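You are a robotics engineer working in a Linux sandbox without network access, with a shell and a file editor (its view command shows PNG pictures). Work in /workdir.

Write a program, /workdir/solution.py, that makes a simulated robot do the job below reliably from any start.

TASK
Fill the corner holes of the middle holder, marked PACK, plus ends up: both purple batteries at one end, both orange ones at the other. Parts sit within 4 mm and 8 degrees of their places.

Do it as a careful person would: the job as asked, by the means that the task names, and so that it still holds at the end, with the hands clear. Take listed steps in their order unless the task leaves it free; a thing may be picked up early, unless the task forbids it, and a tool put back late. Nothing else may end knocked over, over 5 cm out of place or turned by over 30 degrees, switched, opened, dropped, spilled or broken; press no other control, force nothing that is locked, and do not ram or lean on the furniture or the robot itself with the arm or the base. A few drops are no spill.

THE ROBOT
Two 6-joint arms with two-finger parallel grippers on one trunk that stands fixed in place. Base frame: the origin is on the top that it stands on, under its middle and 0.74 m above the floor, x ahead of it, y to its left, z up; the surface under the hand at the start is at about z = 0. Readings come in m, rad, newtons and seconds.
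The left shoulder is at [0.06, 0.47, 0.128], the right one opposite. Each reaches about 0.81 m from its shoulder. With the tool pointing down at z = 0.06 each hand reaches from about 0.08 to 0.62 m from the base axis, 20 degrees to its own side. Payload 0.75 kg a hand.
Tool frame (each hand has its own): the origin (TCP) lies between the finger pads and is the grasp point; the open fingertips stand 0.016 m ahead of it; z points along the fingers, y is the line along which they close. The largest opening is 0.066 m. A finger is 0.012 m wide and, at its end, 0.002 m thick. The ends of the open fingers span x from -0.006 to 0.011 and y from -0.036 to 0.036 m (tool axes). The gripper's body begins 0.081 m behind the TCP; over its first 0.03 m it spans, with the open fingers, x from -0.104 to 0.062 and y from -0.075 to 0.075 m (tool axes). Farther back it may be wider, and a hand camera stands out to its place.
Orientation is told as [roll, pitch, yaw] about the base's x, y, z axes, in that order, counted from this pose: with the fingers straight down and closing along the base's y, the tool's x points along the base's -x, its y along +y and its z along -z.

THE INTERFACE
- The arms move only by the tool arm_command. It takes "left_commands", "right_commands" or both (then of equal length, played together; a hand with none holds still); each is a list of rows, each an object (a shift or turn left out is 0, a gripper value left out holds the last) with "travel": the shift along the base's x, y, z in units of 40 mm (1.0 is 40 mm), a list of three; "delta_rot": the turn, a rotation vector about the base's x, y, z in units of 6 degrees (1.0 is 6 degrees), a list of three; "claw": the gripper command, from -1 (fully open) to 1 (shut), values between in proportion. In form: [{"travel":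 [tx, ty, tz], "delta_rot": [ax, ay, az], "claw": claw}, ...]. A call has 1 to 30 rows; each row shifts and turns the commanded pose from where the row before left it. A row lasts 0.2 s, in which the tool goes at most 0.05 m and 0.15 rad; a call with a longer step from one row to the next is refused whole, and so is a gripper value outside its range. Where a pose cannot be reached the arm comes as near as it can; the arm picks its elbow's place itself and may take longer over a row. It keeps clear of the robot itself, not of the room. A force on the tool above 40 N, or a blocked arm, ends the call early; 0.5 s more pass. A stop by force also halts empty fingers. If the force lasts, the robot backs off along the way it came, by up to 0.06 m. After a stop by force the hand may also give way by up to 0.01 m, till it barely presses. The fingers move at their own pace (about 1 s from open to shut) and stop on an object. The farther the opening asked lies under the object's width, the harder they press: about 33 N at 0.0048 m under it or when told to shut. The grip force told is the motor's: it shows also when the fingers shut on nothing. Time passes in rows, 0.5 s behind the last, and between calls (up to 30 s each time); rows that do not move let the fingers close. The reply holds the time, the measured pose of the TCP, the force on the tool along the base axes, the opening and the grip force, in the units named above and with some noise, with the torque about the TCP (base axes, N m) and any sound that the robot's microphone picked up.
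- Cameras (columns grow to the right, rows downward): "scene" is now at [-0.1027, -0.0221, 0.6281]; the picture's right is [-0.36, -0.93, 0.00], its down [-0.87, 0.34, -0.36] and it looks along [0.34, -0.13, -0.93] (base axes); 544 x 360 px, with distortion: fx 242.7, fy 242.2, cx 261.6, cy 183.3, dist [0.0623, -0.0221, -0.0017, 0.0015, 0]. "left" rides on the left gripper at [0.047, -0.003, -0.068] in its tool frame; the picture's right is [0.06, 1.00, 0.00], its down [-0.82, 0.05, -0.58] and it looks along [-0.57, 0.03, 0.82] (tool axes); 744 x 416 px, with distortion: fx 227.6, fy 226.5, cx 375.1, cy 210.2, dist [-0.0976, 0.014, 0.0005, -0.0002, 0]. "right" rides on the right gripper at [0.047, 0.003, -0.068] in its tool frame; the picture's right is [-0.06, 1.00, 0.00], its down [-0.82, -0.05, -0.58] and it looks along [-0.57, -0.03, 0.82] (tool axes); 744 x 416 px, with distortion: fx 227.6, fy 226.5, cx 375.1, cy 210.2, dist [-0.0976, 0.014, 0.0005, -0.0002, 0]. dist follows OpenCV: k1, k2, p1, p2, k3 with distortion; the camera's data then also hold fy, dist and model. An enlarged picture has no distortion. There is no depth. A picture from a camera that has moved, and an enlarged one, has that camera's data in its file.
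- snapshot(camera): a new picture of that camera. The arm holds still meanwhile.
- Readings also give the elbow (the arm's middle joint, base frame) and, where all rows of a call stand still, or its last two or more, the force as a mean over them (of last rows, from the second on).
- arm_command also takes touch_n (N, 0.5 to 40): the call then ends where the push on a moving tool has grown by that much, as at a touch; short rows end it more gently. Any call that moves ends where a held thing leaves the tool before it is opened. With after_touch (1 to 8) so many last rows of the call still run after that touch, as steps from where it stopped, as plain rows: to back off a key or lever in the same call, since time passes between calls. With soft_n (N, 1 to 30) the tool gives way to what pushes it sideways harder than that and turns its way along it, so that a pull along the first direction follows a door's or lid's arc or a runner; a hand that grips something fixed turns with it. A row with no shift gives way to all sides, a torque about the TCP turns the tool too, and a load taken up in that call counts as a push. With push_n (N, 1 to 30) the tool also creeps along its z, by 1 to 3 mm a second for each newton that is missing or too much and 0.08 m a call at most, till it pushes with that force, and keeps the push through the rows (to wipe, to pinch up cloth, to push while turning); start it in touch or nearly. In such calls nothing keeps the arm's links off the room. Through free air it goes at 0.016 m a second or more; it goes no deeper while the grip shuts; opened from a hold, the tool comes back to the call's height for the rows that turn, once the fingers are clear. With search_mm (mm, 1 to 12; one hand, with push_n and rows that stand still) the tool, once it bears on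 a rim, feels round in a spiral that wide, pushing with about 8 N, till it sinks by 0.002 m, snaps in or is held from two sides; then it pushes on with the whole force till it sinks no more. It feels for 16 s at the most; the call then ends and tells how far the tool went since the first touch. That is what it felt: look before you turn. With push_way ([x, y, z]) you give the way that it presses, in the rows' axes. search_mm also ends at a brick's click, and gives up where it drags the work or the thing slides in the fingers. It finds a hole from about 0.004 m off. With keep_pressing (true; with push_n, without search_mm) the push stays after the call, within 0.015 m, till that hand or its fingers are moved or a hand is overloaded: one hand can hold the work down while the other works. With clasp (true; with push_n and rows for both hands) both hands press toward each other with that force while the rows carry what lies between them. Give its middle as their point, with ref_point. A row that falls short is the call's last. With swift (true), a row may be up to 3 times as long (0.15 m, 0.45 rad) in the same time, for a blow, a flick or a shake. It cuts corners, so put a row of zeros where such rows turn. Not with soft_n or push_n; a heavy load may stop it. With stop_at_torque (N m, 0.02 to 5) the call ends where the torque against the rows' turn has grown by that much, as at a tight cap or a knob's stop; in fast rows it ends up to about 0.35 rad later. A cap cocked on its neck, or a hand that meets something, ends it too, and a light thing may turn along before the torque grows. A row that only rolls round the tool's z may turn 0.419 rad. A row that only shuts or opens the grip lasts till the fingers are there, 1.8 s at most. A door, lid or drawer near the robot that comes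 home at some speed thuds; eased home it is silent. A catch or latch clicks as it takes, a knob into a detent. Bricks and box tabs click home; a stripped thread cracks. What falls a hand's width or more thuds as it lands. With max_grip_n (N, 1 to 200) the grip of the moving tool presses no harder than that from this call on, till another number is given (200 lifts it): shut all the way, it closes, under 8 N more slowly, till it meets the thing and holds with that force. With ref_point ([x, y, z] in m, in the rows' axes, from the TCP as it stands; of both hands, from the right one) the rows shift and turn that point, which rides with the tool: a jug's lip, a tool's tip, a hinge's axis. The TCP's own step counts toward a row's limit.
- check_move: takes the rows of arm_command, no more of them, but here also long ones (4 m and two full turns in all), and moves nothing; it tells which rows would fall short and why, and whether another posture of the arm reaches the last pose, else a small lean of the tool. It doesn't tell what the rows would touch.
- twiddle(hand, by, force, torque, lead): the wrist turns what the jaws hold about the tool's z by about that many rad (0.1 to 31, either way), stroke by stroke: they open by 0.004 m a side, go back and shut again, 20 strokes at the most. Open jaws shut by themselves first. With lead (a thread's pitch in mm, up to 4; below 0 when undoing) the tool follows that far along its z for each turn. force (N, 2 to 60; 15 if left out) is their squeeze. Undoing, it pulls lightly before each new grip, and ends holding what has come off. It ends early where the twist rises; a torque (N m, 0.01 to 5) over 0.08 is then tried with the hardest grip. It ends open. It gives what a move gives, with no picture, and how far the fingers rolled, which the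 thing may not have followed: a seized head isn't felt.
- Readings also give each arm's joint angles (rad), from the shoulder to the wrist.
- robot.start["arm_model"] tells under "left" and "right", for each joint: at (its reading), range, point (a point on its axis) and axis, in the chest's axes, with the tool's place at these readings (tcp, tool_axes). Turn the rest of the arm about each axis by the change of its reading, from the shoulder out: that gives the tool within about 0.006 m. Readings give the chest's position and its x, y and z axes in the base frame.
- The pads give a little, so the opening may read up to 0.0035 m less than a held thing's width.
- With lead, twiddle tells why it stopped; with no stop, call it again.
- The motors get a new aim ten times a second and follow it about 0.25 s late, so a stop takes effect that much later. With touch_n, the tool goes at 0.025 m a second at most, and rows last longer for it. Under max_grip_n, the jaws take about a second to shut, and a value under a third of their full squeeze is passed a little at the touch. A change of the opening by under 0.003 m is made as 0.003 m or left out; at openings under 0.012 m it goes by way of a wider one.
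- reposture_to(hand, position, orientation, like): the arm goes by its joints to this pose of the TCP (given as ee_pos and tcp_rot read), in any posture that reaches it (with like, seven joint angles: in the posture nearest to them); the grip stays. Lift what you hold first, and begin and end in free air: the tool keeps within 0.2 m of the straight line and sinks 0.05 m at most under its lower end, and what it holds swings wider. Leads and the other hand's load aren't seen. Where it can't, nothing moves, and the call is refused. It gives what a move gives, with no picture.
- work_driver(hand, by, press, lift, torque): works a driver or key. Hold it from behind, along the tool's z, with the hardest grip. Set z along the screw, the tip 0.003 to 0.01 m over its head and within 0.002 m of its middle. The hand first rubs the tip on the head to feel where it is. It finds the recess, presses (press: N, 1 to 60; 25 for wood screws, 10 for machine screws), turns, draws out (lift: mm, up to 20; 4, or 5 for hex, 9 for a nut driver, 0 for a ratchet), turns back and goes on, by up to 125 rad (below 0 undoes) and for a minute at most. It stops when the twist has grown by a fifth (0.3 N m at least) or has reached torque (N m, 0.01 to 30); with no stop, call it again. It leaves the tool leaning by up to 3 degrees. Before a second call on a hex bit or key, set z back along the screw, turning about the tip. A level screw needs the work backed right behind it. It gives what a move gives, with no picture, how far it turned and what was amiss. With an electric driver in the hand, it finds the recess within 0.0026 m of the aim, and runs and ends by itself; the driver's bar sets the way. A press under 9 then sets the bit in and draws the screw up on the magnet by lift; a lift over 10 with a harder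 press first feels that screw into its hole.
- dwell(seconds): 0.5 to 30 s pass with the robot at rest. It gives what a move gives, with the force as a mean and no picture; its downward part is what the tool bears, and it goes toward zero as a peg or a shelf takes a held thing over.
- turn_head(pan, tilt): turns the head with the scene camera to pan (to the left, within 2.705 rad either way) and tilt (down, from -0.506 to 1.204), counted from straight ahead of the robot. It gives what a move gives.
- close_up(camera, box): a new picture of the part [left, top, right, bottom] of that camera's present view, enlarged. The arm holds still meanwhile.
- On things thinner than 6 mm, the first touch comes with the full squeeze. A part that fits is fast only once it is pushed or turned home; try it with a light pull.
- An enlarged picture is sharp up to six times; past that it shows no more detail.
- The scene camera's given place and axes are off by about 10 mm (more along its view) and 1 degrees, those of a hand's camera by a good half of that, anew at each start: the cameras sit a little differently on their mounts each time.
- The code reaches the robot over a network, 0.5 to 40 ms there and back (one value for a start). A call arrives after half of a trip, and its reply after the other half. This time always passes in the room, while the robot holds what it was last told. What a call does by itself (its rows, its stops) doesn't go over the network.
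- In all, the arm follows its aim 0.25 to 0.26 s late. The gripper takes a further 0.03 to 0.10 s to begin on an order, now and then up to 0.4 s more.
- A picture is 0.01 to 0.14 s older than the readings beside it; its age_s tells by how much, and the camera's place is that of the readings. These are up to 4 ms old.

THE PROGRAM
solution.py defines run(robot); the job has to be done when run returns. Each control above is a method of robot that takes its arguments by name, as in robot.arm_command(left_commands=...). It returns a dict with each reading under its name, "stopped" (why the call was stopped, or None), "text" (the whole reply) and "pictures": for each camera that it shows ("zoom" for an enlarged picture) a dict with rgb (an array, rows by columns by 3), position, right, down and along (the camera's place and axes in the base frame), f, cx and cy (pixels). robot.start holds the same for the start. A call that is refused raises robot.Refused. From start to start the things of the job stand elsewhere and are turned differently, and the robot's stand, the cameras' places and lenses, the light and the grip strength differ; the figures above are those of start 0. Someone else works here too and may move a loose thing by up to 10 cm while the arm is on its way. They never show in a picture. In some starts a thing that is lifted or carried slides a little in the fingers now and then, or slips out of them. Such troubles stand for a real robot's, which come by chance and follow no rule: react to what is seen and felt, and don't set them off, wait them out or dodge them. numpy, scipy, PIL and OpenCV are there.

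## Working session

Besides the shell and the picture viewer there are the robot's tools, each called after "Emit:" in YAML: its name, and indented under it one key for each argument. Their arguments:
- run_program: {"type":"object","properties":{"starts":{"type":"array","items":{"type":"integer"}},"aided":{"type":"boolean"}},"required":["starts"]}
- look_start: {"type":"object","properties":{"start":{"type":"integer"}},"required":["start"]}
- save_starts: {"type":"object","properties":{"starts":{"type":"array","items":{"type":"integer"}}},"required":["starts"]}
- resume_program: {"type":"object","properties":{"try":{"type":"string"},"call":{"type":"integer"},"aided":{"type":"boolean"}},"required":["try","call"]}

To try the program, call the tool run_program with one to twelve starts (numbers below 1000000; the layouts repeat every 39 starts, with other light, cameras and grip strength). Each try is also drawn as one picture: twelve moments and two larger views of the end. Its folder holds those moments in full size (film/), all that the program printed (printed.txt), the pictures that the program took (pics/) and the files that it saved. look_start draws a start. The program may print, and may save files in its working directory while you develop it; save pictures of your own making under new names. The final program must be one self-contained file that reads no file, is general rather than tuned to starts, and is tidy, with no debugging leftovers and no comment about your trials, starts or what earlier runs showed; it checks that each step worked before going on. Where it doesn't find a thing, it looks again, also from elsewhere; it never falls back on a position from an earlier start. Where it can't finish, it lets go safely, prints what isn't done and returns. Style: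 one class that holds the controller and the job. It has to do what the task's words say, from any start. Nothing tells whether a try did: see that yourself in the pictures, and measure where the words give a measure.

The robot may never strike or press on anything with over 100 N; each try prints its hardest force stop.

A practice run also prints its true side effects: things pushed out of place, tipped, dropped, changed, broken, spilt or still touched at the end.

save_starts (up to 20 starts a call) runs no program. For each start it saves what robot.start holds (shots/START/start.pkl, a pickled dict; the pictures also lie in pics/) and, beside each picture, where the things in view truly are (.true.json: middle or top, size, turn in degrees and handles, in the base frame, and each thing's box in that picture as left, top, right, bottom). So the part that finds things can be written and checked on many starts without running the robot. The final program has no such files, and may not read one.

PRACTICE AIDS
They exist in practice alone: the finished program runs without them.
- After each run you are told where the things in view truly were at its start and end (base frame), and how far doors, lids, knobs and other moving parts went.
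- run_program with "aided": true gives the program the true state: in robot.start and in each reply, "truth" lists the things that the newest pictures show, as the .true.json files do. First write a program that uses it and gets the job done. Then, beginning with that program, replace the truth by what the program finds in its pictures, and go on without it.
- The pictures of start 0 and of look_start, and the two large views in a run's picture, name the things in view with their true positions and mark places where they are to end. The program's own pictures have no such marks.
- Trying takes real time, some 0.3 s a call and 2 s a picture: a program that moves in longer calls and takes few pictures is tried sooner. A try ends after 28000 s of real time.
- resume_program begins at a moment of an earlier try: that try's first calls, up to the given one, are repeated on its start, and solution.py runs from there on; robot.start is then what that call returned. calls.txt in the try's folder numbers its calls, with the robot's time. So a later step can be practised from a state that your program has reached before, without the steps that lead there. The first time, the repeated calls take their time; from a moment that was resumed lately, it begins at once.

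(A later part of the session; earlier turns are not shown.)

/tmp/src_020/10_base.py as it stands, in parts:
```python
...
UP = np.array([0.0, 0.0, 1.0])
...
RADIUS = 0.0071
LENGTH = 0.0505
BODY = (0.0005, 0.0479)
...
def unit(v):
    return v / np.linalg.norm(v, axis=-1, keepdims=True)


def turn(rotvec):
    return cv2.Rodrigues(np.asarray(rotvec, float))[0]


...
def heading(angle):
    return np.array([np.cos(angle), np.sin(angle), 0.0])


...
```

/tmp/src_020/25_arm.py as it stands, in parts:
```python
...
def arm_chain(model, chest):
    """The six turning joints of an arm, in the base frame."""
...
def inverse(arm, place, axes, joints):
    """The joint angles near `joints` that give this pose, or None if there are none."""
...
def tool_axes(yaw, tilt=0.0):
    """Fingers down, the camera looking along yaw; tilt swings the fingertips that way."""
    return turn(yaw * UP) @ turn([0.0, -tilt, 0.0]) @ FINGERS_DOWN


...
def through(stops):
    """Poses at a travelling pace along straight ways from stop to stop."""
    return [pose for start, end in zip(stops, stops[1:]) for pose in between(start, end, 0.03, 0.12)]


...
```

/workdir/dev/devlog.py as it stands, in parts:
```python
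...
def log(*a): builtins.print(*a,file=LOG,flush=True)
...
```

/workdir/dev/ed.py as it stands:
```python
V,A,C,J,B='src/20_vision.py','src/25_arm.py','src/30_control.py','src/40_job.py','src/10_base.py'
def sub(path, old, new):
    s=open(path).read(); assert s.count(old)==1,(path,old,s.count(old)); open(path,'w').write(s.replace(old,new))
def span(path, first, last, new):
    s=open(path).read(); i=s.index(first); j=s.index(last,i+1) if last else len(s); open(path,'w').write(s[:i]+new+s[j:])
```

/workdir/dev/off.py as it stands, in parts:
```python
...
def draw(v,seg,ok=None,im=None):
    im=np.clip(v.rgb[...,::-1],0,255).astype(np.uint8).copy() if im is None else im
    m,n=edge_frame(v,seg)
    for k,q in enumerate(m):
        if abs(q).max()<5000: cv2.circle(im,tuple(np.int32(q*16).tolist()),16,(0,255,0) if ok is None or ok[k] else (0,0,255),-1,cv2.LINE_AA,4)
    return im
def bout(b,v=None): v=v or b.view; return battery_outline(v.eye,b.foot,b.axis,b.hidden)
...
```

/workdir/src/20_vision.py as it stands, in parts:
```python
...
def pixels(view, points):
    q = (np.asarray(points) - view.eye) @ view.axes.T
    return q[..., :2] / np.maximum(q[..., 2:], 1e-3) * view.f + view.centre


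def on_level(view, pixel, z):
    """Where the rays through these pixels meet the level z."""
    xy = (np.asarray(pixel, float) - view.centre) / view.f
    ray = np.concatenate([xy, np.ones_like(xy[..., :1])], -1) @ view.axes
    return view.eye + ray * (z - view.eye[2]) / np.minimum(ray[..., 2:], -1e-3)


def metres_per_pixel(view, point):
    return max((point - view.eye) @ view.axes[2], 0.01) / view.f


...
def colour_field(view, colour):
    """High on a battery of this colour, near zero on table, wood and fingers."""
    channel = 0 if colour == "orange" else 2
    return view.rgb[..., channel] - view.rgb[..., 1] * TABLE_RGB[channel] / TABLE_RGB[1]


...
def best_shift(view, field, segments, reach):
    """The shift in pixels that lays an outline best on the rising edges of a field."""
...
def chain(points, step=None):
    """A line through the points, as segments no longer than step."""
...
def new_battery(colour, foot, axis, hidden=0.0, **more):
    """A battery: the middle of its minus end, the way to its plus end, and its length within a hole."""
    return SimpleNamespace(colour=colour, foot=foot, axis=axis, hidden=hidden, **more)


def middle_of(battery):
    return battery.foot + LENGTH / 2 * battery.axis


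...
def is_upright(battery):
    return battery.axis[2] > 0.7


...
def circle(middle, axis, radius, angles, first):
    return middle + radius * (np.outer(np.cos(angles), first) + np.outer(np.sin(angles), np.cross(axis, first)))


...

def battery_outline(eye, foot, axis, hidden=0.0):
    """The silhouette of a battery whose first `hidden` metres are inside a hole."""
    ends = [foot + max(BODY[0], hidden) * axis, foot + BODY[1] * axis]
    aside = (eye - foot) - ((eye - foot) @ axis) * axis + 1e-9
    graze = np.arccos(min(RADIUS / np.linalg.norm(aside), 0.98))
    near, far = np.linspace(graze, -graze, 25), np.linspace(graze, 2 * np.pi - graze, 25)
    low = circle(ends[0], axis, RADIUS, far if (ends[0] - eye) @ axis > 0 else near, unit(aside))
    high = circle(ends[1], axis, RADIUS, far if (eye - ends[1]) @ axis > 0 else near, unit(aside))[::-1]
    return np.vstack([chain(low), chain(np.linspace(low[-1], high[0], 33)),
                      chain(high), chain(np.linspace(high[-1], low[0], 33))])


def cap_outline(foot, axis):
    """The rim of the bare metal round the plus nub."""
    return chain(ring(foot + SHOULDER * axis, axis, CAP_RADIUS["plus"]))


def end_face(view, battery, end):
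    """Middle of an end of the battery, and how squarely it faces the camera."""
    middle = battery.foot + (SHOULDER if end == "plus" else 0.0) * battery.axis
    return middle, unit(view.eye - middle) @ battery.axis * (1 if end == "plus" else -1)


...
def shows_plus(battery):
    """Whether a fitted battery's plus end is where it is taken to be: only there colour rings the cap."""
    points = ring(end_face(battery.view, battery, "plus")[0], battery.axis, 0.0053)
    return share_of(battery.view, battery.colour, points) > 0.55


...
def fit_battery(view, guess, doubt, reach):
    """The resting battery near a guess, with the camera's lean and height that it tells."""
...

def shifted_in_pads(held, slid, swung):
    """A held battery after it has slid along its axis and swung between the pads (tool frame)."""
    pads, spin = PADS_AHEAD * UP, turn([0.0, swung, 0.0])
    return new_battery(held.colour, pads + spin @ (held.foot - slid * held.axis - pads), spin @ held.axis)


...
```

Emit:
run_program:
  starts: [29,30,32,33,34,35,36,38]
  aided: true

```text
start 29: the program ran to its end; ended at 655 s after 669 calls; force stops 0; side effects: none; picture: runs/022_start29/film.png
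truly, at the start (base frame, m): purple battery middle [0.111, 0.032, 0.056], turned -70.0 degrees; purple battery middle [0.192, -0.129, 0.025], turned -46.0 degrees; orange battery middle [0.141, 0.183, 0.025], turned -28.0 degrees; orange battery middle [0.181, 0.126, 0.025], turned 124.0 degrees; pack holder middle [0.11, 0.05, 0.015], turned -90.0 degrees; alkaline rack middle [0.11, -0.21, 0.015], turned -90.0 degrees; small stock bin middle [0.5, 0.33, 0.035], turned -93.0 degrees; lithium rack middle [0.11, 0.31, 0.015], turned -90.0 degrees; small stock bin middle [0.5, 0.47, 0.035], turned -88.0 degrees
truly, at the end (base frame, m): purple battery middle [0.271, -0.047, 0.007], turned -29.0 degrees; purple battery middle [0.121, 0.017, 0.028], turned -42.0 degrees; orange battery middle [0.118, 0.077, 0.028], turned 17.0 degrees; orange battery middle [0.089, 0.076, 0.028], turned -25.0 degrees; small stock bin middle [0.5, 0.47, 0.035], turned -88.0 degrees; small stock bin middle [0.5, 0.33, 0.035], turned -93.0 degrees; lithium rack middle [0.11, 0.31, 0.015], turned -90.0 degrees; alkaline rack middle [0.11, -0.21, 0.015], turned -90.0 degrees
{0: 'over', 2: 'way'}
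Not done: no battery is seated in the corner holes for: purple
[over]!++[way]!D!!!!DD!DDD+!D!! {'the purple battery slipped out of the fingers': 1, 'the orange battery slipped out of the fingers': 1, 'lost sight of the purple battery': 7, 'lost sight of the orange battery': 1}

start 30: the program ran to its end; ended at 301 s after 335 calls; force stops 0; side effects: none; picture: runs/022_start30/film.png
truly, at the start (base frame, m): purple battery middle [0.111, -0.068, 0.056], turned -70.0 degrees; purple battery middle [0.086, -0.178, 0.025], turned 34.0 degrees; orange battery middle [0.199, -0.018, 0.025], turned -29.0 degrees; orange battery middle [0.229, 0.161, 0.025], turned -153.0 degrees; small stock bin middle [0.5, 0.23, 0.035], turned -93.0 degrees; alkaline rack middle [0.11, -0.31, 0.015], turned -90.0 degrees; pack holder middle [0.11, -0.05, 0.015], turned -90.0 degrees; lithium rack middle [0.11, 0.21, 0.015], turned -90.0 degrees; small stock bin middle [0.5, 0.37, 0.035], turned -88.0 degrees
truly, at the end (base frame, m): purple battery middle [0.118, -0.081, 0.028], turned -62.0 degrees; purple battery middle [0.087, -0.081, 0.028], turned 3.0 degrees; orange battery middle [0.116, -0.019, 0.028], turned -26.0 degrees; orange battery middle [0.086, -0.021, 0.028], turned -172.0 degrees; small stock bin middle [0.5, 0.37, 0.035], turned -88.0 degrees; alkaline rack middle [0.11, -0.31, 0.015], turned -90.0 degrees; small stock bin middle [0.5, 0.23, 0.035], turned -93.0 degrees; lithium rack middle [0.11, 0.21, 0.015], turned -90.0 degrees
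{1: 'lift', 2: 'over'}
Done: all four corner holes of PACK hold their batteries, plus ends up.
+[lift]D+[over]!+D+ {'the orange battery slipped out of the fingers': 1}

start 32: the program ran to its end; ended at 405 s after 407 calls; force stops 0; side effects: none; picture: runs/022_start32/film.png
truly, at the start (base frame, m): purple battery middle [0.111, 0.032, 0.056], turned -70.0 degrees; purple battery middle [0.152, -0.114, 0.025], turned 88.0 degrees; orange battery middle [0.185, 0.27, 0.025], turned -63.0 degrees; orange battery middle [0.062, 0.17, 0.025], turned 112.0 degrees; small stock bin middle [0.5, 0.47, 0.035], turned -88.0 degrees; small stock bin middle [0.5, 0.33, 0.035], turned -93.0 degrees; lithium rack middle [0.11, 0.31, 0.015], turned -90.0 degrees; alkaline rack middle [0.11, -0.21, 0.015], turned -90.0 degrees
truly, at the end (base frame, m): purple battery middle [0.09, 0.022, 0.028], turned 162.0 degrees; purple battery middle [0.121, 0.021, 0.028], turned 86.0 degrees; orange battery middle [0.302, 0.121, 0.007], turned -56.0 degrees; orange battery middle [0.121, 0.081, 0.028], turned 114.0 degrees; pack holder middle [0.106, 0.051, 0.015], turned -90.0 degrees; lithium rack middle [0.11, 0.31, 0.015], turned -90.0 degrees; small stock bin middle [0.5, 0.33, 0.035], turned -93.0 degrees; alkaline rack middle [0.11, -0.21, 0.015], turned -90.0 degrees
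{1: 'line', 0: 'way'}
Not done: no battery is seated in the corner holes for: orange
[way]!+[line]!+D+D!!!!!!!!!!!!!! {'the purple battery slipped out of the fingers': 1, 'the orange battery slipped out of the fingers': 1, 'lost sight of the orange battery': 5, 'the left hand cannot reach [0.3 0.4 0.2]': 9}

start 33: the program ran to its end; ended at 386 s after 422 calls; force stops 0; side effects: none; picture: runs/022_start33/film.png
truly, at the start (base frame, m): purple battery middle [0.111, 0.032, 0.056], turned -70.0 degrees; purple battery middle [0.04, -0.153, 0.025], turned -177.0 degrees; orange battery middle [0.242, 0.133, 0.025], turned 30.0 degrees; orange battery middle [0.173, 0.004, 0.025], turned -94.0 degrees; small stock bin middle [0.5, 0.33, 0.035], turned -93.0 degrees; lithium rack middle [0.11, 0.31, 0.015], turned -90.0 degrees; small stock bin middle [0.5, 0.47, 0.035], turned -88.0 degrees; alkaline rack middle [0.11, -0.21, 0.015], turned -90.0 degrees; pack holder middle [0.11, 0.05, 0.015], turned -90.0 degrees
truly, at the end (base frame, m): purple battery middle [0.085, 0.02, 0.028], turned 135.0 degrees; purple battery middle [0.116, 0.019, 0.028], turned 180.0 degrees; orange battery middle [0.116, 0.08, 0.028], turned 32.0 degrees; orange battery middle [0.085, 0.08, 0.028], turned -110.0 degrees; small stock bin middle [0.5, 0.47, 0.035], turned -88.0 degrees; small stock bin middle [0.5, 0.33, 0.035], turned -93.0 degrees; lithium rack middle [0.11, 0.31, 0.015], turned -90.0 degrees; alkaline rack middle [0.11, -0.21, 0.015], turned -90.0 degrees
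{0: 'over', 2: 'lift'}
Done: all four corner holes of PACK hold their batteries, plus ends up.
[over]!++[lift]+DDDD+ {'the purple battery slipped out of the fingers': 1}

start 34: the program ran to its end; ended at 386 s after 417 calls; force stops 0; side effects: none; picture: runs/022_start34/film.png
truly, at the start (base frame, m): purple battery middle [0.111, 0.032, 0.056], turned -70.0 degrees; purple battery middle [0.249, -0.261, 0.025], turned -28.0 degrees; orange battery middle [0.243, 0.144, 0.025], turned 170.0 degrees; orange battery middle [0.117, 0.201, 0.025], turned 16.0 degrees; pack holder middle [0.11, 0.05, 0.015], turned -90.0 degrees; alkaline rack middle [0.11, -0.21, 0.015], turned -90.0 degrees; lithium rack middle [0.11, 0.31, 0.015], turned -90.0 degrees; small stock bin middle [0.5, 0.33, 0.035], turned -93.0 degrees; small stock bin middle [0.5, 0.47, 0.035], turned -88.0 degrees
truly, at the end (base frame, m): purple battery middle [0.123, 0.02, 0.028], turned -72.0 degrees; purple battery middle [0.093, 0.022, 0.028], turned 169.0 degrees; orange battery middle [0.126, 0.081, 0.028], turned 168.0 degrees; orange battery middle [0.096, 0.082, 0.028], turned -11.0 degrees; small stock bin middle [0.5, 0.47, 0.035], turned -88.0 degrees; small stock bin middle [0.5, 0.33, 0.035], turned -93.0 degrees; lithium rack middle [0.11, 0.31, 0.015], turned -90.0 degrees; alkaline rack middle [0.11, -0.21, 0.015], turned -90.0 degrees
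{2: 'way', 1: 'way'}
Done: all four corner holes of PACK hold their batteries, plus ends up.
+[way]!+[way]!D+D!D+ {'the purple battery slipped out of the fingers': 1, 'the orange battery slipped out of the fingers': 1, 'lost sight of the orange battery': 1}

start 35: the program ran to its end; ended at 216 s after 241 calls; force stops 0; side effects: none; picture: runs/022_start35/film.png
truly, at the start (base frame, m): purple battery middle [0.111, -0.018, 0.056], turned -70.0 degrees; purple battery middle [0.066, -0.133, 0.025], turned 12.0 degrees; orange battery middle [0.253, 0.007, 0.025], turned 111.0 degrees; orange battery middle [0.209, -0.124, 0.025], turned -162.0 degrees; pack holder middle [0.11, 0.0, 0.015], turned -90.0 degrees; alkaline rack middle [0.11, -0.26, 0.015], turned -90.0 degrees; lithium rack middle [0.11, 0.26, 0.015], turned -90.0 degrees; small stock bin middle [0.5, 0.28, 0.035], turned -93.0 degrees
truly, at the end (base frame, m): purple battery middle [0.13, -0.034, 0.028], turned -64.0 degrees; purple battery middle [0.1, -0.034, 0.028], turned 9.0 degrees; orange battery middle [0.129, 0.027, 0.028], turned 114.0 degrees; orange battery middle [0.099, 0.026, 0.028], turned -151.0 degrees; small stock bin middle [0.5, 0.42, 0.035], turned -88.0 degrees; small stock bin middle [0.5, 0.28, 0.035], turned -93.0 degrees; alkaline rack middle [0.11, -0.26, 0.015], turned -90.0 degrees; lithium rack middle [0.11, 0.26, 0.015], turned -90.0 degrees
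{1: 'lift', 0: 'lift'}
Done: all four corner holes of PACK hold their batteries, plus ends up.
[lift]+[lift]+++ {}

start 36: the program ran to its end; ended at 261 s after 286 calls; force stops 0; side effects: none; picture: runs/022_start36/film.png
truly, at the start (base frame, m): purple battery middle [0.111, 0.032, 0.056], turned -70.0 degrees; purple battery middle [0.103, -0.12, 0.025], turned -18.0 degrees; orange battery middle [0.069, 0.174, 0.025], turned -166.0 degrees; orange battery middle [0.188, 0.152, 0.025], turned 78.0 degrees; small stock bin middle [0.5, 0.33, 0.035], turned -93.0 degrees; small stock bin middle [0.5, 0.47, 0.035], turned -88.0 degrees; lithium rack middle [0.11, 0.31, 0.015], turned -90.0 degrees; alkaline rack middle [0.11, -0.21, 0.015], turned -90.0 degrees
truly, at the end (base frame, m): purple battery middle [0.129, 0.023, 0.028], turned -63.0 degrees; purple battery middle [0.098, 0.023, 0.028], turned -52.0 degrees; orange battery middle [0.098, 0.082, 0.028], turned -161.0 degrees; orange battery middle [0.128, 0.082, 0.028], turned 83.0 degrees; small stock bin middle [0.5, 0.47, 0.035], turned -88.0 degrees; small stock bin middle [0.5, 0.33, 0.035], turned -93.0 degrees; lithium rack middle [0.11, 0.31, 0.015], turned -90.0 degrees; alkaline rack middle [0.11, -0.21, 0.015], turned -90.0 degrees
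{1: 'lift', 0: 'way'}
Done: all four corner holes of PACK hold their batteries, plus ends up.
[way]!+[lift]D+++ {'the purple battery slipped out of the fingers': 1}

start 38: the program ran to its end; ended at 697 s after 814 calls; force stops 0; side effects: none; picture: runs/022_start38/film.png
truly, at the start (base frame, m): purple battery middle [0.111, 0.032, 0.056], turned -70.0 degrees; purple battery middle [0.119, -0.294, 0.025], turned -93.0 degrees; orange battery middle [0.08, 0.186, 0.025], turned 45.0 degrees; orange battery middle [0.15, 0.227, 0.025], turned 78.0 degrees; pack holder middle [0.11, 0.05, 0.015], turned -90.0 degrees; alkaline rack middle [0.11, -0.21, 0.015], turned -90.0 degrees; lithium rack middle [0.11, 0.31, 0.015], turned -90.0 degrees; small stock bin middle [0.5, 0.33, 0.035], turned -93.0 degrees; small stock bin middle [0.5, 0.47, 0.035], turned -88.0 degrees
truly, at the end (base frame, m): purple battery middle [0.131, 0.021, 0.028], turned -71.0 degrees; purple battery middle [0.1, 0.021, 0.028], turned -139.0 degrees; orange battery middle [0.129, 0.081, 0.028], turned 47.0 degrees; orange battery middle [0.302, 0.157, 0.007], turned 36.0 degrees; small stock bin middle [0.5, 0.47, 0.035], turned -88.0 degrees; small stock bin middle [0.5, 0.33, 0.035], turned -93.0 degrees; lithium rack middle [0.11, 0.31, 0.015], turned -90.0 degrees; alkaline rack middle [0.11, -0.21, 0.015], turned -90.0 degrees
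{2: 'line', 3: 'line'}
Not done: no battery is seated in the corner holes for: orange
++[line]!+DDDDDDDDDDDDDDDD {'the orange battery slipped out of the fingers': 1}
```

```bash
cd /workdir && f(){ grep -v '^    [a-z]' runs/022_start$1/log.txt | grep -v "^  pack\|thread True\|^  confirm\|== t\|^inspect" | sed -E "s/\['[po][SL].*$//; s/\['attempt', //; s/TRUE .*\((.{5}, \[[^]]*\], [-0-9.]*, 90)\).*/TRUE \1/" | cut -c1-170; }; echo 38; f 38 | sed -n '28,62p'; echo 32; f 32 | sed -n '45,85p'
```

```text
38
  sight #41 oS [ 78.2 187.2  25.2] 1.00 in tool [ 0.8  0.6 69.2] lean [ 0.2 -3.2 -0. ] dz -3.3
  sight #42 oS [ 78.3 187.1  25.2] 1.00 in tool [ 1.   0.4 50.9] lean [ 0.1 -3.1 -0. ] dz -3.3
  sight #43 oS [ 79.3 186.7  25.2] 0.82 in tool [-1.9 -0.7 22.3] lean [ 0.1 -3.  -0. ] dz -3.0
  held #44 True [-2.2 -0.1 46.3] [0.4 0.2] 0.87 0.0127
   TRUE 'ora', [122.0, 178.0, 7.0], 1.0, 90
  found #54 oL [117.9 181.1   7.1] 0.71 lean [ 0.5 -3.1 -0. ] dz -7.4 []
  grip None
  grip None
  grip (90, 0, 0.0, 0.066, 29)
  sight #55 oL [119.4 180.4   7.1] 0.63 in tool [-1.   0.5 60.9] lean [ 0.5 -3.1 -0. ] dz -5.2
  sight #56 oL [120.2 180.2   7.1] 0.71 in tool [-0.6 -0.4 39. ] lean [ 0.3 -3.1 -0. ] dz -4.8
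  sight #57 oL [121.6 179.4   7.1] 0.69 in tool [-1.7 -1.3 12.3] lean [-1.  -3.1  0. ] dz -2.1
  set_down [300. 160.]
   TRUE 'ora', [299.0, 155.0, 7.0], 37.0, 90
  found #59 oL [299.6 147.4   7.1] 0.88 lean [-2.4 -4.2  0. ] dz -5.2 []
  grip None
  grip None
  grip (90, 0, 0.0, 0.066, 68)
  sight #60 oL [298.3 154.2   7.1] 0.73 in tool [-2.8  7.4 59.9] lean [-2.5 -4.4  0. ] dz -3.0
  sight #61 oL [298.1 155.4   7.1] 0.73 in tool [ 0.3  1.7 40. ] lean [-2.3 -4.2  0. ] dz -3.5
  sight #62 oL [298.1 158.    7.1] 0.70 in tool [-1.7  0.6 12.4] lean [-1.  -3.1  0. ] dz -2.6
  set_down [300. 160.]
   TRUE 'ora', [302.0, 157.0, 7.0], 36.0, 90
  found #64 oL [303.1 148.3   7.1] 0.87 lean [-2.8 -4.5  0.1] dz -5.5 []
  grip None
  grip None
  grip (90, 0, 0.0, 0.066, 65)
  sight #65 oL [301.6 155.8   7.1] 0.74 in tool [-2.6  7.4 60.8] lean [-2.7 -4.4  0.1] dz -2.8
  sight #66 oL [301.2 157.9   7.1] 0.71 in tool [ 0.1  1.4 37.9] lean [-2.  -3.9  0. ] dz -3.2
  sight #67 oL [301.2 159.7   7.1] 0.72 in tool [-1.4  1.1 11.8] lean [-0.8 -2.9  0. ] dz -2.0
  set_down [300. 160.]
   TRUE 'ora', [300.0, 155.0, 7.0], 35.0, 90
  found #69 oL [300.2 147.4   7.1] 0.87 lean [-2.5 -4.2  0. ] dz -5.1 []
  grip None
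  grip None
32
  grip (0, 0, 0.0, 0.032, 94)
  sight #56 pS [385.9 112.7  25.2] 1.00 in tool [ 3.4  0.8 66.7] lean [0.9 1.8 0. ] dz -1.3
  sight #57 pS [385.8 112.8  25.2] 0.96 in tool [ 0.4 -1.2 50.6] lean [0.9 1.9 0. ] dz -0.9
  sight #58 pS [385.9 112.8  25.2] 0.97 in tool [ 1.4  0.4 22.7] lean [0.9 1.9 0. ] dz -1.1
  held #59 True [ 1.2 -0.  46.4] [-0.1  0.3] 0.93 0.0128
   TRUE 'ora', [214.0, 132.0, 7.0], -61.0, 90
  found #70 oL [219.  128.7   7.1] 0.79 lean [2.  1.1 0. ] dz 0.5 []
  grip (0, 45, 0.003, 0.032, 23)
  sight #71 oL [208.3 132.6   7.1] 0.48 in tool [ 28.8 -12.5  60.4] lean [ 0.5  3.9 -0. ] dz 2.4
  grip None
  grip (180, 0, 0.0, 0.025, 56)
  sight #72 oL [215.4 128.    7.1] 0.67 in tool [-7.  -6.9 58.1] lean [ 0.5  3.8 -0. ] dz 2.6
  sight #73 oL [216.2 128.7   7.1] 0.56 in tool [-1.7  1.6 37.4] lean [ 0.9  3.  -0. ] dz 1.3
  sight #74 oL [215.5 128.2   7.1] 0.58 in tool [ 0.5  1.  11.5] lean [ 0.9  3.  -0. ] dz -0.8
  set_down [300. 120.]
   TRUE 'ora', [302.0, 121.0, 7.0], -56.0, 90
  found #76 oL [302.3 115.6   7.1] 0.80 lean [ 0.8  3.2 -0. ] dz 1.1 []
  grip (0, 45, 0.003, 0.032, 23)
  sight #77 oL [295.9 120.5   7.1] 0.47 in tool [ 30.1 -10.5  55.2] lean [ 0.3  4.  -0. ] dz 2.5
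  grip (0, 45, 0.003, 0.032, 23)
SETBACK lost sight of the orange battery #78 'one_round', 'bring', 'stand_up', 'sight', 'sight']
   TRUE 'ora', [302.0, 121.0, 7.0], -56.0, 90
  found #80 oL [309.3 114.1   7.1] 0.77 lean [-0.1  0.1 -0. ] dz 0.6 []
  grip (0, 45, 0.003, 0.032, 23)
SETBACK lost sight of the orange battery #81 'one_round', 'bring', 'stand_up', 'sight', 'sight']
   TRUE 'ora', [302.0, 121.0, 7.0], -56.0, 90
  found #83 oL [312.8 118.8   7.1] 0.62 lean [ 0.3 -0.4  0. ] dz 6.6 []
  grip None
  grip (0, 45, 0.003, 0.032, 23)
SETBACK lost sight of the orange battery #84 'one_round', 'bring', 'stand_up', 'sight', 'sight']
   TRUE 'ora', [302.0, 121.0, 7.0], -56.0, 90
  found #86 oL [313.6 119.4   7.1] 0.53 lean [ 0.5 -0.8  0. ] dz 6.4 []
  grip None
  grip (0, 45, 0.003, 0.032, 23)
SETBACK lost sight of the orange battery #87 'one_round', 'bring', 'stand_up', 'sight', 'sight']
   TRUE 'ora', [302.0, 121.0, 7.0], -56.0, 90
  found #89 oL [310.3 114.7   7.1] 0.76 lean [ 0.2 -0.2 -0. ] dz 0.4 []
  grip (0, 45, 0.003, 0.032, 23)
  sight #90 oL [297.2 117.8   7.1] 0.46 in tool [ 27.4 -11.3  59.1] lean [-1.7  2.5  0. ] dz 2.9
  grip (0, 45, 0.003, 0.032, 23)
SETBACK lost sight of the orange battery #91 'one_round', 'bring', 'stand_up', 'sight', 'sight']
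```

```bash
cd /workdir && cat > /tmp/a.py <<'E'
exec(open('dev/off.py').read())
s=pickle.load(open('shots/0/start.pkl','rb'))
arm=arm_chain(s['arm_model']['left'],np.array(s['chest position']))
print(np.degrees(arm.range)); print(np.degrees(arm.at))
def path(poses,j):
    for p in poses:
        n=inverse(arm,p[0],p[1],j)
        if n is None or abs(n-j).max()>.7: return None
        j=n
    return j
for r in (.3,.38,.46):
  sh=arm.points[0][:2]; b=-0.9; xy=sh+r*heading(b)[:2]
  print('r',r)
  for tilt in (45,-45):
   for rel in range(-180,180,30):
    ax=tool_axes(b+np.radians(rel),np.radians(tilt))
    j=path(through([(arm.tcp,arm.tool),(np.r_[xy,.15],tool_axes(b)),(np.r_[xy,.15],ax),(np.r_[xy,.015 if tilt>0 else .03],ax)]),arm.at)
    if r==.38 or j is None or min((j-arm.range[:,0]).min(),(arm.range[:,1]-j).min())<.15: print(tilt,rel,None if j is None else (np.degrees(j).round(),round(np.degrees(min((j-arm.range[:,0]).min(),(arm.range[:,1]-j).min())))))
E
python3 /tmp/a.py; grep -c . runs/022_start38/calls.txt
```

```text
[[-175.  175.]
 [-104.   70.]
 [   2.  178.]
 [-175.  175.]
 [-105.  126.]
 [-175.  175.]]
[40.42  6.15 84.63  0.11 90.1  40.12]
r 0.3
45 -180 (array([ 52.,  32.,  98.,   0.,  95., 180.]), -5)
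-45 -180 (array([ 52.,  -9., 160.,   0., -16., 180.]), -5)
r 0.38
45 -180 (array([ 52.,  45.,  72.,   0., 107., 180.]), -5)
45 -150 (array([  44.,   43.,   77.,   16.,  102., -161.]), 14)
45 -120 (array([  36.,   36.,   90.,   30.,   89., -145.]), 30)
45 -90 (array([  31.,   28.,  107.,   44.,   71., -135.]), 40)
45 -60 (array([  30.,   18.,  124.,   64.,   51., -130.]), 45)
45 -30 (array([  36.,   10.,  139.,   97.,   30., -133.]), 39)
45 0 (array([ 52.,   7., 144.,   0., -16.,  -0.]), 34)
45 30 (array([ 67.,  10., 139., -97.,  30., 133.]), 39)
45 60 (array([ 73.,  18., 124., -64.,  51., 130.]), 45)
45 90 (array([ 72.,  28., 107., -44.,  71., 135.]), 40)
45 120 (array([ 67.,  36.,  90., -30.,  89., 145.]), 30)
45 150 (array([ 60.,  43.,  77., -16., 102., 161.]), 14)
-45 -180 (array([ 52.,   3., 144.,   0., -12., 180.]), -5)
-45 -150 (array([ 67.,   7., 138., -91.,  30., -53.]), 40)
-45 -120 (array([ 73.,  16., 124., -62.,  53., -53.]), 54)
-45 -90 (array([ 72.,  26., 107., -44.,  73., -47.]), 44)
-45 -60 (array([ 67.,  35.,  90., -30.,  91., -36.]), 35)
-45 -30 (array([ 60.,  41.,  77., -16., 104., -20.]), 22)
-45 0 (array([ 52.,  44.,  72.,   0., 109.,  -0.]), 17)
-45 30 (array([ 44.,  41.,  77.,  16., 104.,  20.]), 22)
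-45 60 (array([36., 35., 90., 30., 91., 35.]), 35)
-45 90 (array([ 31.,  26., 107.,  44.,  73.,  46.]), 44)
-45 120 (array([ 30.,  16., 124.,  62.,  53.,  53.]), 54)
-45 150 (array([ 36.,   7., 138.,  91.,  30.,  53.]), 40)
r 0.46
45 -180 None
45 -150 None
45 150 None
-45 -180 (array([ 52.,  14., 127.,   0.,  -6., 180.]), -5)
-45 -30 None
-45 0 None
-45 30 None
814
```

```bash
cd /workdir && cat >> dev/off.py <<'E'
def load_sight(f):
    v,c,foot,axis,hid=pickle.load(open(f,'rb')); v=SimpleNamespace(**v); v.rgb=v.rgb.astype(np.float32)
    return v,new_battery(c,foot,axis,hid)
def grid(ims,cols,scale,out='/tmp/m.png'):
    ims=[cv2.resize(i,None,fx=scale,fy=scale,interpolation=cv2.INTER_AREA) for i in ims]
    ims+=[ims[0]*0]*(-len(ims)%cols)
    cv2.imwrite(out,cv2.vconcat([cv2.hconcat(ims[i:i+cols]) for i in range(0,len(ims),cols)]))
def label(im,t): cv2.putText(im,t,(6,30),0,0.9,(255,255,255),2); return im
E
cat > /tmp/a.py <<'E'
exec(open('dev/off.py').read())
ims=[]
fs=sorted(glob.glob('runs/022*/sight_*.pkl')); print(len(fs))
for f in fs:
    v,g=load_sight(f); r=fit_battery(v,g,(.04,.006),.004)
    face=end_face(v,g,'plus')[1]
    if r.score<.6 and face>.5:
        im=draw(r.view,bout(r)); im=draw(v,bout(g,v),np.zeros(999,bool),im); ims.append(label(im,f"{f[14:16]} {f[-7:-4]} {r.score:.2f}"))
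print(len(ims)); grid(ims[::max(1,len(ims)//16)][:16],4,.5)
E
python3 /tmp/a.py
```

```text
134
25
```

View /tmp/m.png

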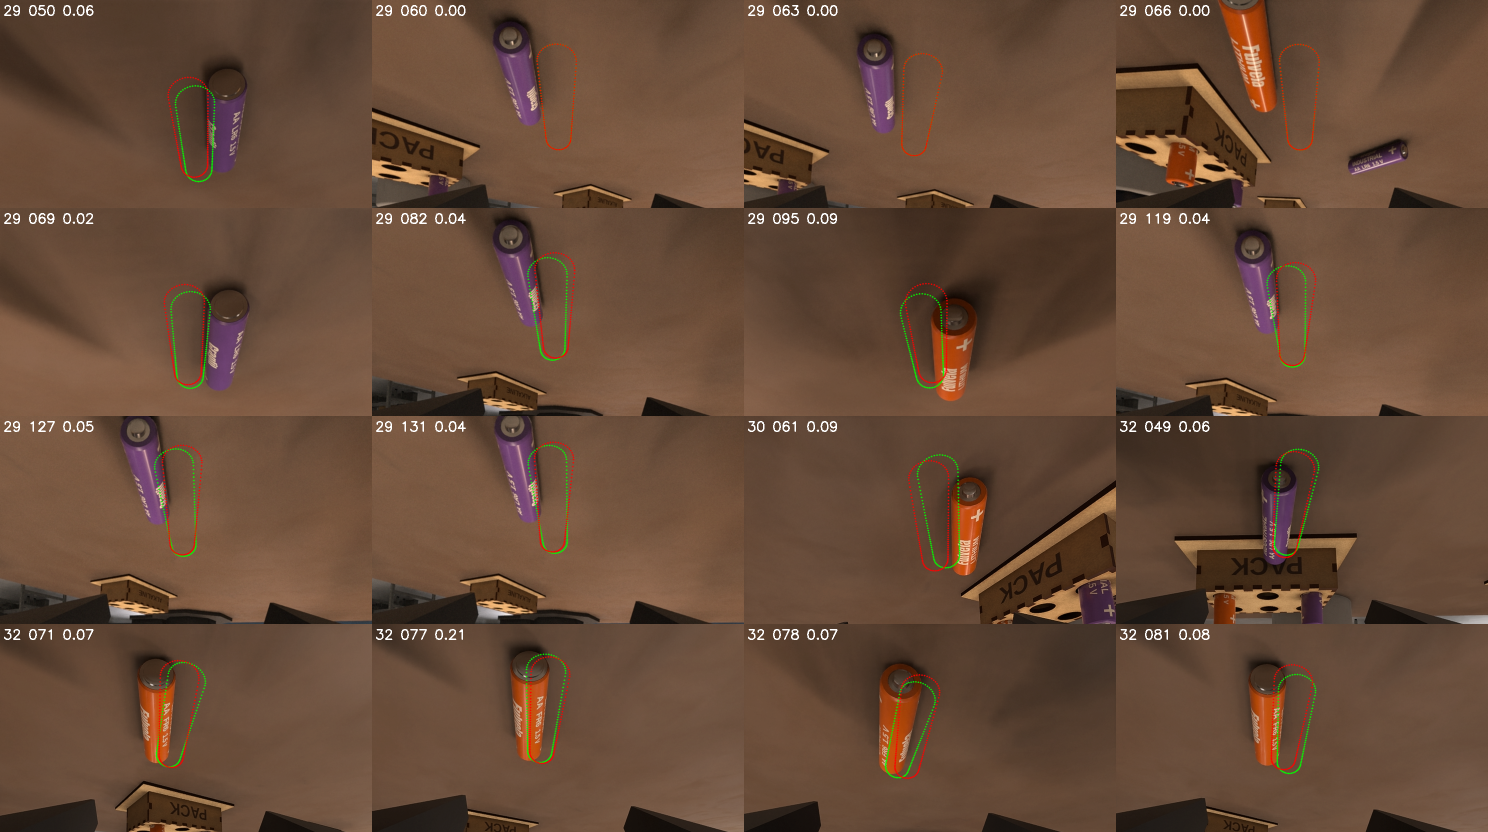

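```bash
cd /workdir && cat > /tmp/ed4.py <<'E'
exec(open('dev/ed.py').read())
span(V,'def battery_outline(','def cap_outline(','''def battery_outline(eye, foot, axis, hidden=0.0):
    """The outline of a battery's coloured wrap; its first `hidden` metres are inside a hole."""
    ends = [foot + max(BODY[0], hidden) * axis, foot + BODY[1] * axis]
    aside = (eye - foot) - ((eye - foot) @ axis) * axis + 1e-9
    graze = np.arccos(min(RADIUS / np.linalg.norm(aside), 0.98))
    near, far = np.linspace(graze, -graze, 25), np.linspace(graze, 2 * np.pi - graze, 25)
    low = circle(ends[0], axis, RADIUS, near, unit(aside))
    high = circle(ends[1], axis, RADIUS, far if (eye - ends[1]) @ axis > 0 else near, unit(aside))[::-1]
    return np.vstack([chain(low), chain(np.linspace(low[-1], high[0], 33)),
                      chain(high), chain(np.linspace(high[-1], low[0], 33))])


''')
sub(V,'''def shifted_in_pads(''','''def turned_on_table(battery, angle):
    axis = turn(angle * UP) @ battery.axis
    return new_battery(battery.colour, middle_of(battery) - LENGTH / 2 * axis, axis, battery.hidden)


def seek_battery(view, guess, doubt, reach):
    """As fit_battery, for a guess that is up to `reach` off and, lying, may be askew or the wrong way round."""
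    field, fits = colour_field(view, guess.colour), []
    for angle in np.radians([0] if is_upright(guess) else [0, -12, 12, 180, 168, 192]):
        tried = turned_on_table(guess, angle)
        for within in (reach, 0.006):
            middle = middle_of(tried)
            outline = battery_outline(view.eye, tried.foot, tried.axis, tried.hidden)
            shift = best_shift(view, field, outline, within / metres_per_pixel(view, middle))
            tried.foot = tried.foot + on_level(view, pixels(view, middle) + shift, middle[2]) - middle
        fits.append(fit_battery(view, tried, doubt, 0.004))
    return max(fits, key=lambda fit: fit.score)


def shifted_in_pads(''')
E
python3 /tmp/ed4.py; cat > /tmp/a.py <<'E'
exec(open('dev/off.py').read())
import time
ims=[];sc=[]
fs=sorted(glob.glob('runs/022*/sight_*.pkl')); t=time.time()
for f in fs:
    v,g=load_sight(f); r0=fit_battery(v,g,(.04,.006),.004); r=seek_battery(v,g,(.06,.01),.03)
    face=end_face(v,g,'plus')[1]
    sc.append((face,r0.score,r.score))
    if face>.5 and r0.score<.7:
        fp=end_face(r.view,r,'plus')[1]
        im=draw(r.view,bout(r)); ims.append((r.score,label(im,f"{f[14:16]} {f[-7:-4]} {r.score:.2f} {'PLUS' if fp>0 else 'minus'} {fp>0 and shows_plus(r)} {r.raised*1e3:.0f}")))
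sc=np.array(sc); print((time.time()-t)/len(fs))
for m in (sc[:,0]>.5,sc[:,0]<=.5): print(m.sum(),np.percentile(sc[m,1],[0,10,50,90]),np.percentile(sc[m,2],[0,10,50,90]))
ims.sort(key=lambda e:e[0]); grid([i for _,i in ims[:16]],4,.5)
E
python3 /tmp/a.py
```

```text
0.33639649668736243
41 [0.   0.   0.09 0.94] [0.   0.65 0.79 0.96]
93 [0.   0.27 0.71 0.82] [0.   0.69 0.73 0.82]
```

View /tmp/m.png

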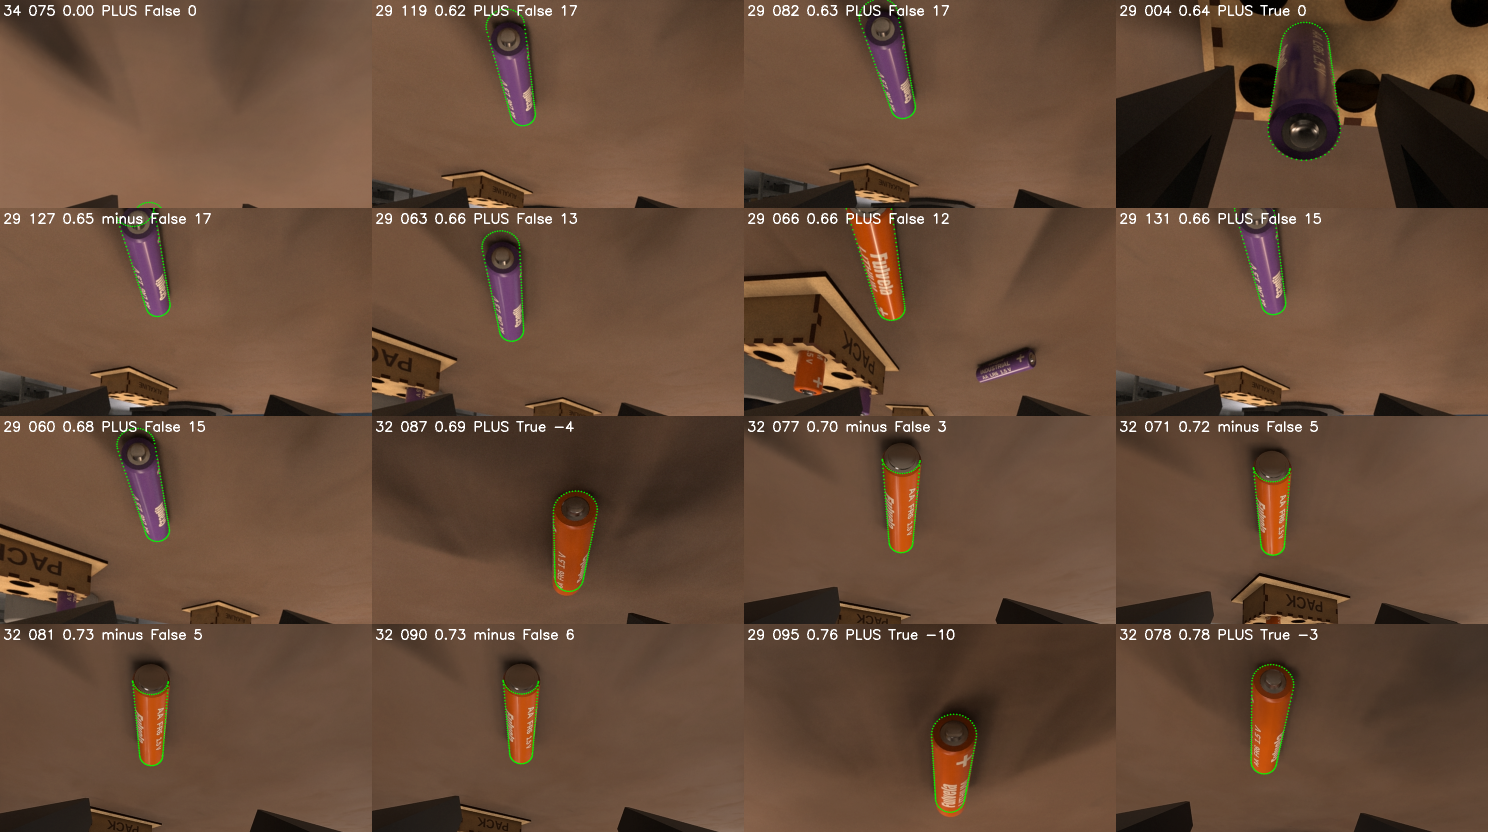

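```bash
cd /workdir && cat > dev/lg.sh <<'E'
#!/bin/bash
# short log: dev/lg.sh RUNDIR
grep -v '^    [a-z]' runs/$1/log.txt | grep -v "^  pack\|thread True\|^  confirm\|== t" | sed -E "s/\['[po][SL].*$//; s/\['attempt', //; s/TRUE .*\((.{5}, \[[^]]*\], [-0-9.]*, 90)\).*/TRUE \1/; s/TRUE \[.*//; s/  +/ /g" | grep -v '^ *$' | cut -c1-170
E
chmod +x dev/lg.sh; dev/lg.sh 022_start29 | sed -n '28,70p'; dev/lg.sh 022_start34 | grep -B6 -A6 "SETBACK lost"; tail -22 runs/022_start32/log.txt | cut -c1-220 | head -8
```

```text
inspect left oS [161.9 128.1 25.2] 0.80
 found #42 oS [183.6 115.1 25.2] 0.99 lean [ 0.5 3.8 -0. ] dz 2.1 
 grip (0, 0, 0.0, 0.032, 44)
 sight #43 oS [182.5 116.1 25.2] 0.82 in tool [ 5. 2.1 67.4] lean [ 0.4 3.5 -0. ] dz 2.3
 sight #44 oS [182.1 116.1 25.2] 0.87 in tool [ 0.1 1.3 49.6] lean [ 0.5 3.5 -0. ] dz 1.9
 sight #45 oS [181.7 116.3 25.2] 0.82 in tool [-0.4 -1.4 22.7] lean [ 0.5 3.2 -0. ] dz 2.0
 held #46 True [-0.5 0.6 46.1] [-0.3 -1. ] 0.75 0.013
DROP way
SETBACK the orange battery slipped out of the fingers #47 'one_round', 'bring', 'insert', 'view_pack', 'view_pack', 'view_pack', 'hover', '<genexpr>', 'travel', 'follow',
 TRUE 'ora', [174.0, 110.0, 7.0], 169.0, 90
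inspect right pL [234.4 -12.6 7.1] 0.98
 found #49 pL [277.8 -30. 7.1] 0.68 lean [ 0.9 -0.7 -0. ] dz -0.7 
 grip None
 grip (0, 45, 0.003, 0.032, 23)
 sight #50 pL [267.8 -19.1 7.1] 0.59 in tool [31. 12.9 54.9] lean [ 1.6 -1.2 -0. ] dz 1.2
 grip (90, 0, 0.0, 0.066, 76)
 sight #51 pL [272.7 -27.2 7.1] 0.76 in tool [17.7 -6.5 47.4] lean [ 1.7 -1.3 -0. ] dz -0.7
 sight #52 pL [270.9 -27.5 7.1] 0.79 in tool [ 0.4 -2. 36.2] lean [ 1.8 -1.4 -0. ] dz 0.1
 sight #53 pL [269.4 -27.5 7.1] 0.82 in tool [ 2.7 -1.5 13.7] lean [ 1.6 -1.2 -0. ] dz 0.6
 sight #54 pL [269.1 -27.2 7.1] 0.79 in tool [ 1.7 -0. 10.3] lean [ 1.5 -1.1 -0. ] dz 0.4
 set_down [280. -60.]
 TRUE 'ora', [174.0, 110.0, 7.0], 169.0, 90
inspect right pL [245.7 -38.5 7.1] 0.97
 found #56 pL [294.6 -58.6 7.1] 0.79 lean [ 1.7 -1.3 -0. ] dz 9.0 
 grip None
 grip None
 grip (90, 0, 0.0, 0.066, 76)
SETBACK lost sight of the purple battery #57 'one_round', 'bring', 'stand_up', 'sight', 'sight']
 TRUE 'ora', [174.0, 110.0, 7.0], 169.0, 90
inspect left pL [217.5 21.2 7.1] 0.96
 found #59 pL [253.5 6.1 7.1] 0.74 lean [ 0.8 -0.8 0. ] dz 0.4 
 grip (0, 45, 0.003, 0.032, 23)
SETBACK lost sight of the purple battery #60 'one_round', 'bring', 'stand_up', 'sight', 'sight']
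 TRUE 'ora', [174.0, 110.0, 7.0], 169.0, 90
inspect left pL [217.5 21.1 7.1] 0.95
 found #62 pL [254. 6.1 7.1] 0.83 lean [ 0.6 -0.6 0. ] dz 1.5 
 grip (0, 45, 0.003, 0.032, 23)
SETBACK lost sight of the purple battery #63 'one_round', 'bring', 'stand_up', 'sight', 'sight']
 TRUE 'ora', [174.0, 110.0, 7.0], 169.0, 90
inspect left oL [156.5 113.7 7.1] 0.78
 found #65 oL [185. 102.3 7.1] 0.68 lean [ 0.6 -0.1 0. ] dz -2.8 
 grip (0, 45, 0.003, 0.032, 23)
SETBACK lost sight of the orange battery #66 'one_round', 'bring', 'stand_up', 'sight', 'sight']
 set_down [300. 200.]
 TRUE 'ora', [303.0, 197.0, 7.0], -48.0, 90
inspect left oL [321.4 206.6 7.1] 0.78
 found #73 oL [304.1 193.9 7.1] 0.81 lean [-1.2 1. 0. ] dz -4.5 []
 grip (0, 45, 0.003, 0.032, 14)
 sight #74 oL [296.9 193.3 7.1] 0.55 in tool [27.8 -2.7 56.7] lean [-1.9 1.8 0. ] dz -1.7
SETBACK lost sight of the orange battery #75 'one_round', 'bring', 'stand_up', 'grasp', 'sight', 'sight']
 TRUE 'ora', [346.0, 103.0, 7.0], 134.0, 90
inspect left oL [361.3 110.9 7.1] 0.77
 found #77 oL [346.2 100.7 7.1] 0.73 lean [-1. 1.1 0. ] dz -5.3 []
 grip (0, 45, 0.003, 0.032, 23)
 sight #78 oL [342.4 101.5 7.1] 0.58 in tool [30.3 -1.4 54.7] lean [-0.8 0.9 -0. ] dz -1.6
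 sight #79 oL [344.6 103.2 7.1] 0.91 in tool [14. 1.6 33.8] lean [-0. 0. -0.] dz -2.2
== t 398 survey #94 [([102.5, 49.5], 90), ([107.0, -208.5], 90), ([107.0, 304.5], 90)] [] 164 {0, 1, 4}
   TRUE [('pur', [90.0, 22.0, 28.0], 162.0, 0), ('pur', [121.0, 21.0, 28.0], 86.0, 0), ('ora', [302.0, 121.0, 7.0], -56.0, 90), ('ora', [121.0, 81.0, 28.0], 114.0, 0), ('pac', [106.0, 51.0, 15.0], -90.0, 0)]
SETBACK the left hand cannot reach [0.3 0.4 0.2] #95 ['attempt', 'one_round', 'survey', 'survey', 'survey', 'park', 'move', 'follow']
== t 399 survey #96 [([102.5, 49.5], 90), ([107.0, -208.5], 90), ([107.0, 304.5], 90)] [] 164 {0, 1, 4}
   TRUE [('pur', [90.0, 22.0, 28.0], 162.0, 0), ('pur', [121.0, 21.0, 28.0], 86.0, 0), ('ora', [302.0, 121.0, 7.0], -56.0, 90), ('ora', [121.0, 81.0, 28.0], 114.0, 0), ('pac', [106.0, 51.0, 15.0], -90.0, 0)]
SETBACK the left hand cannot reach [0.3 0.4 0.2] #97 ['attempt', 'one_round', 'survey', 'survey', 'survey', 'park', 'move', 'follow']
== t 400 survey #98 [([102.5, 49.5], 90), ([107.0, -208.5], 90), ([107.0, 304.5], 90)] [] 164 {0, 1, 4}
   TRUE [('pur', [90.0, 22.0, 28.0], 162.0, 0), ('pur', [121.0, 21.0, 28.0], 86.0, 0), ('ora', [302.0, 121.0, 7.0], -56.0, 90), ('ora', [121.0, 81.0, 28.0], 114.0, 0), ('pac', [106.0, 51.0, 15.0], -90.0, 0)]
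```

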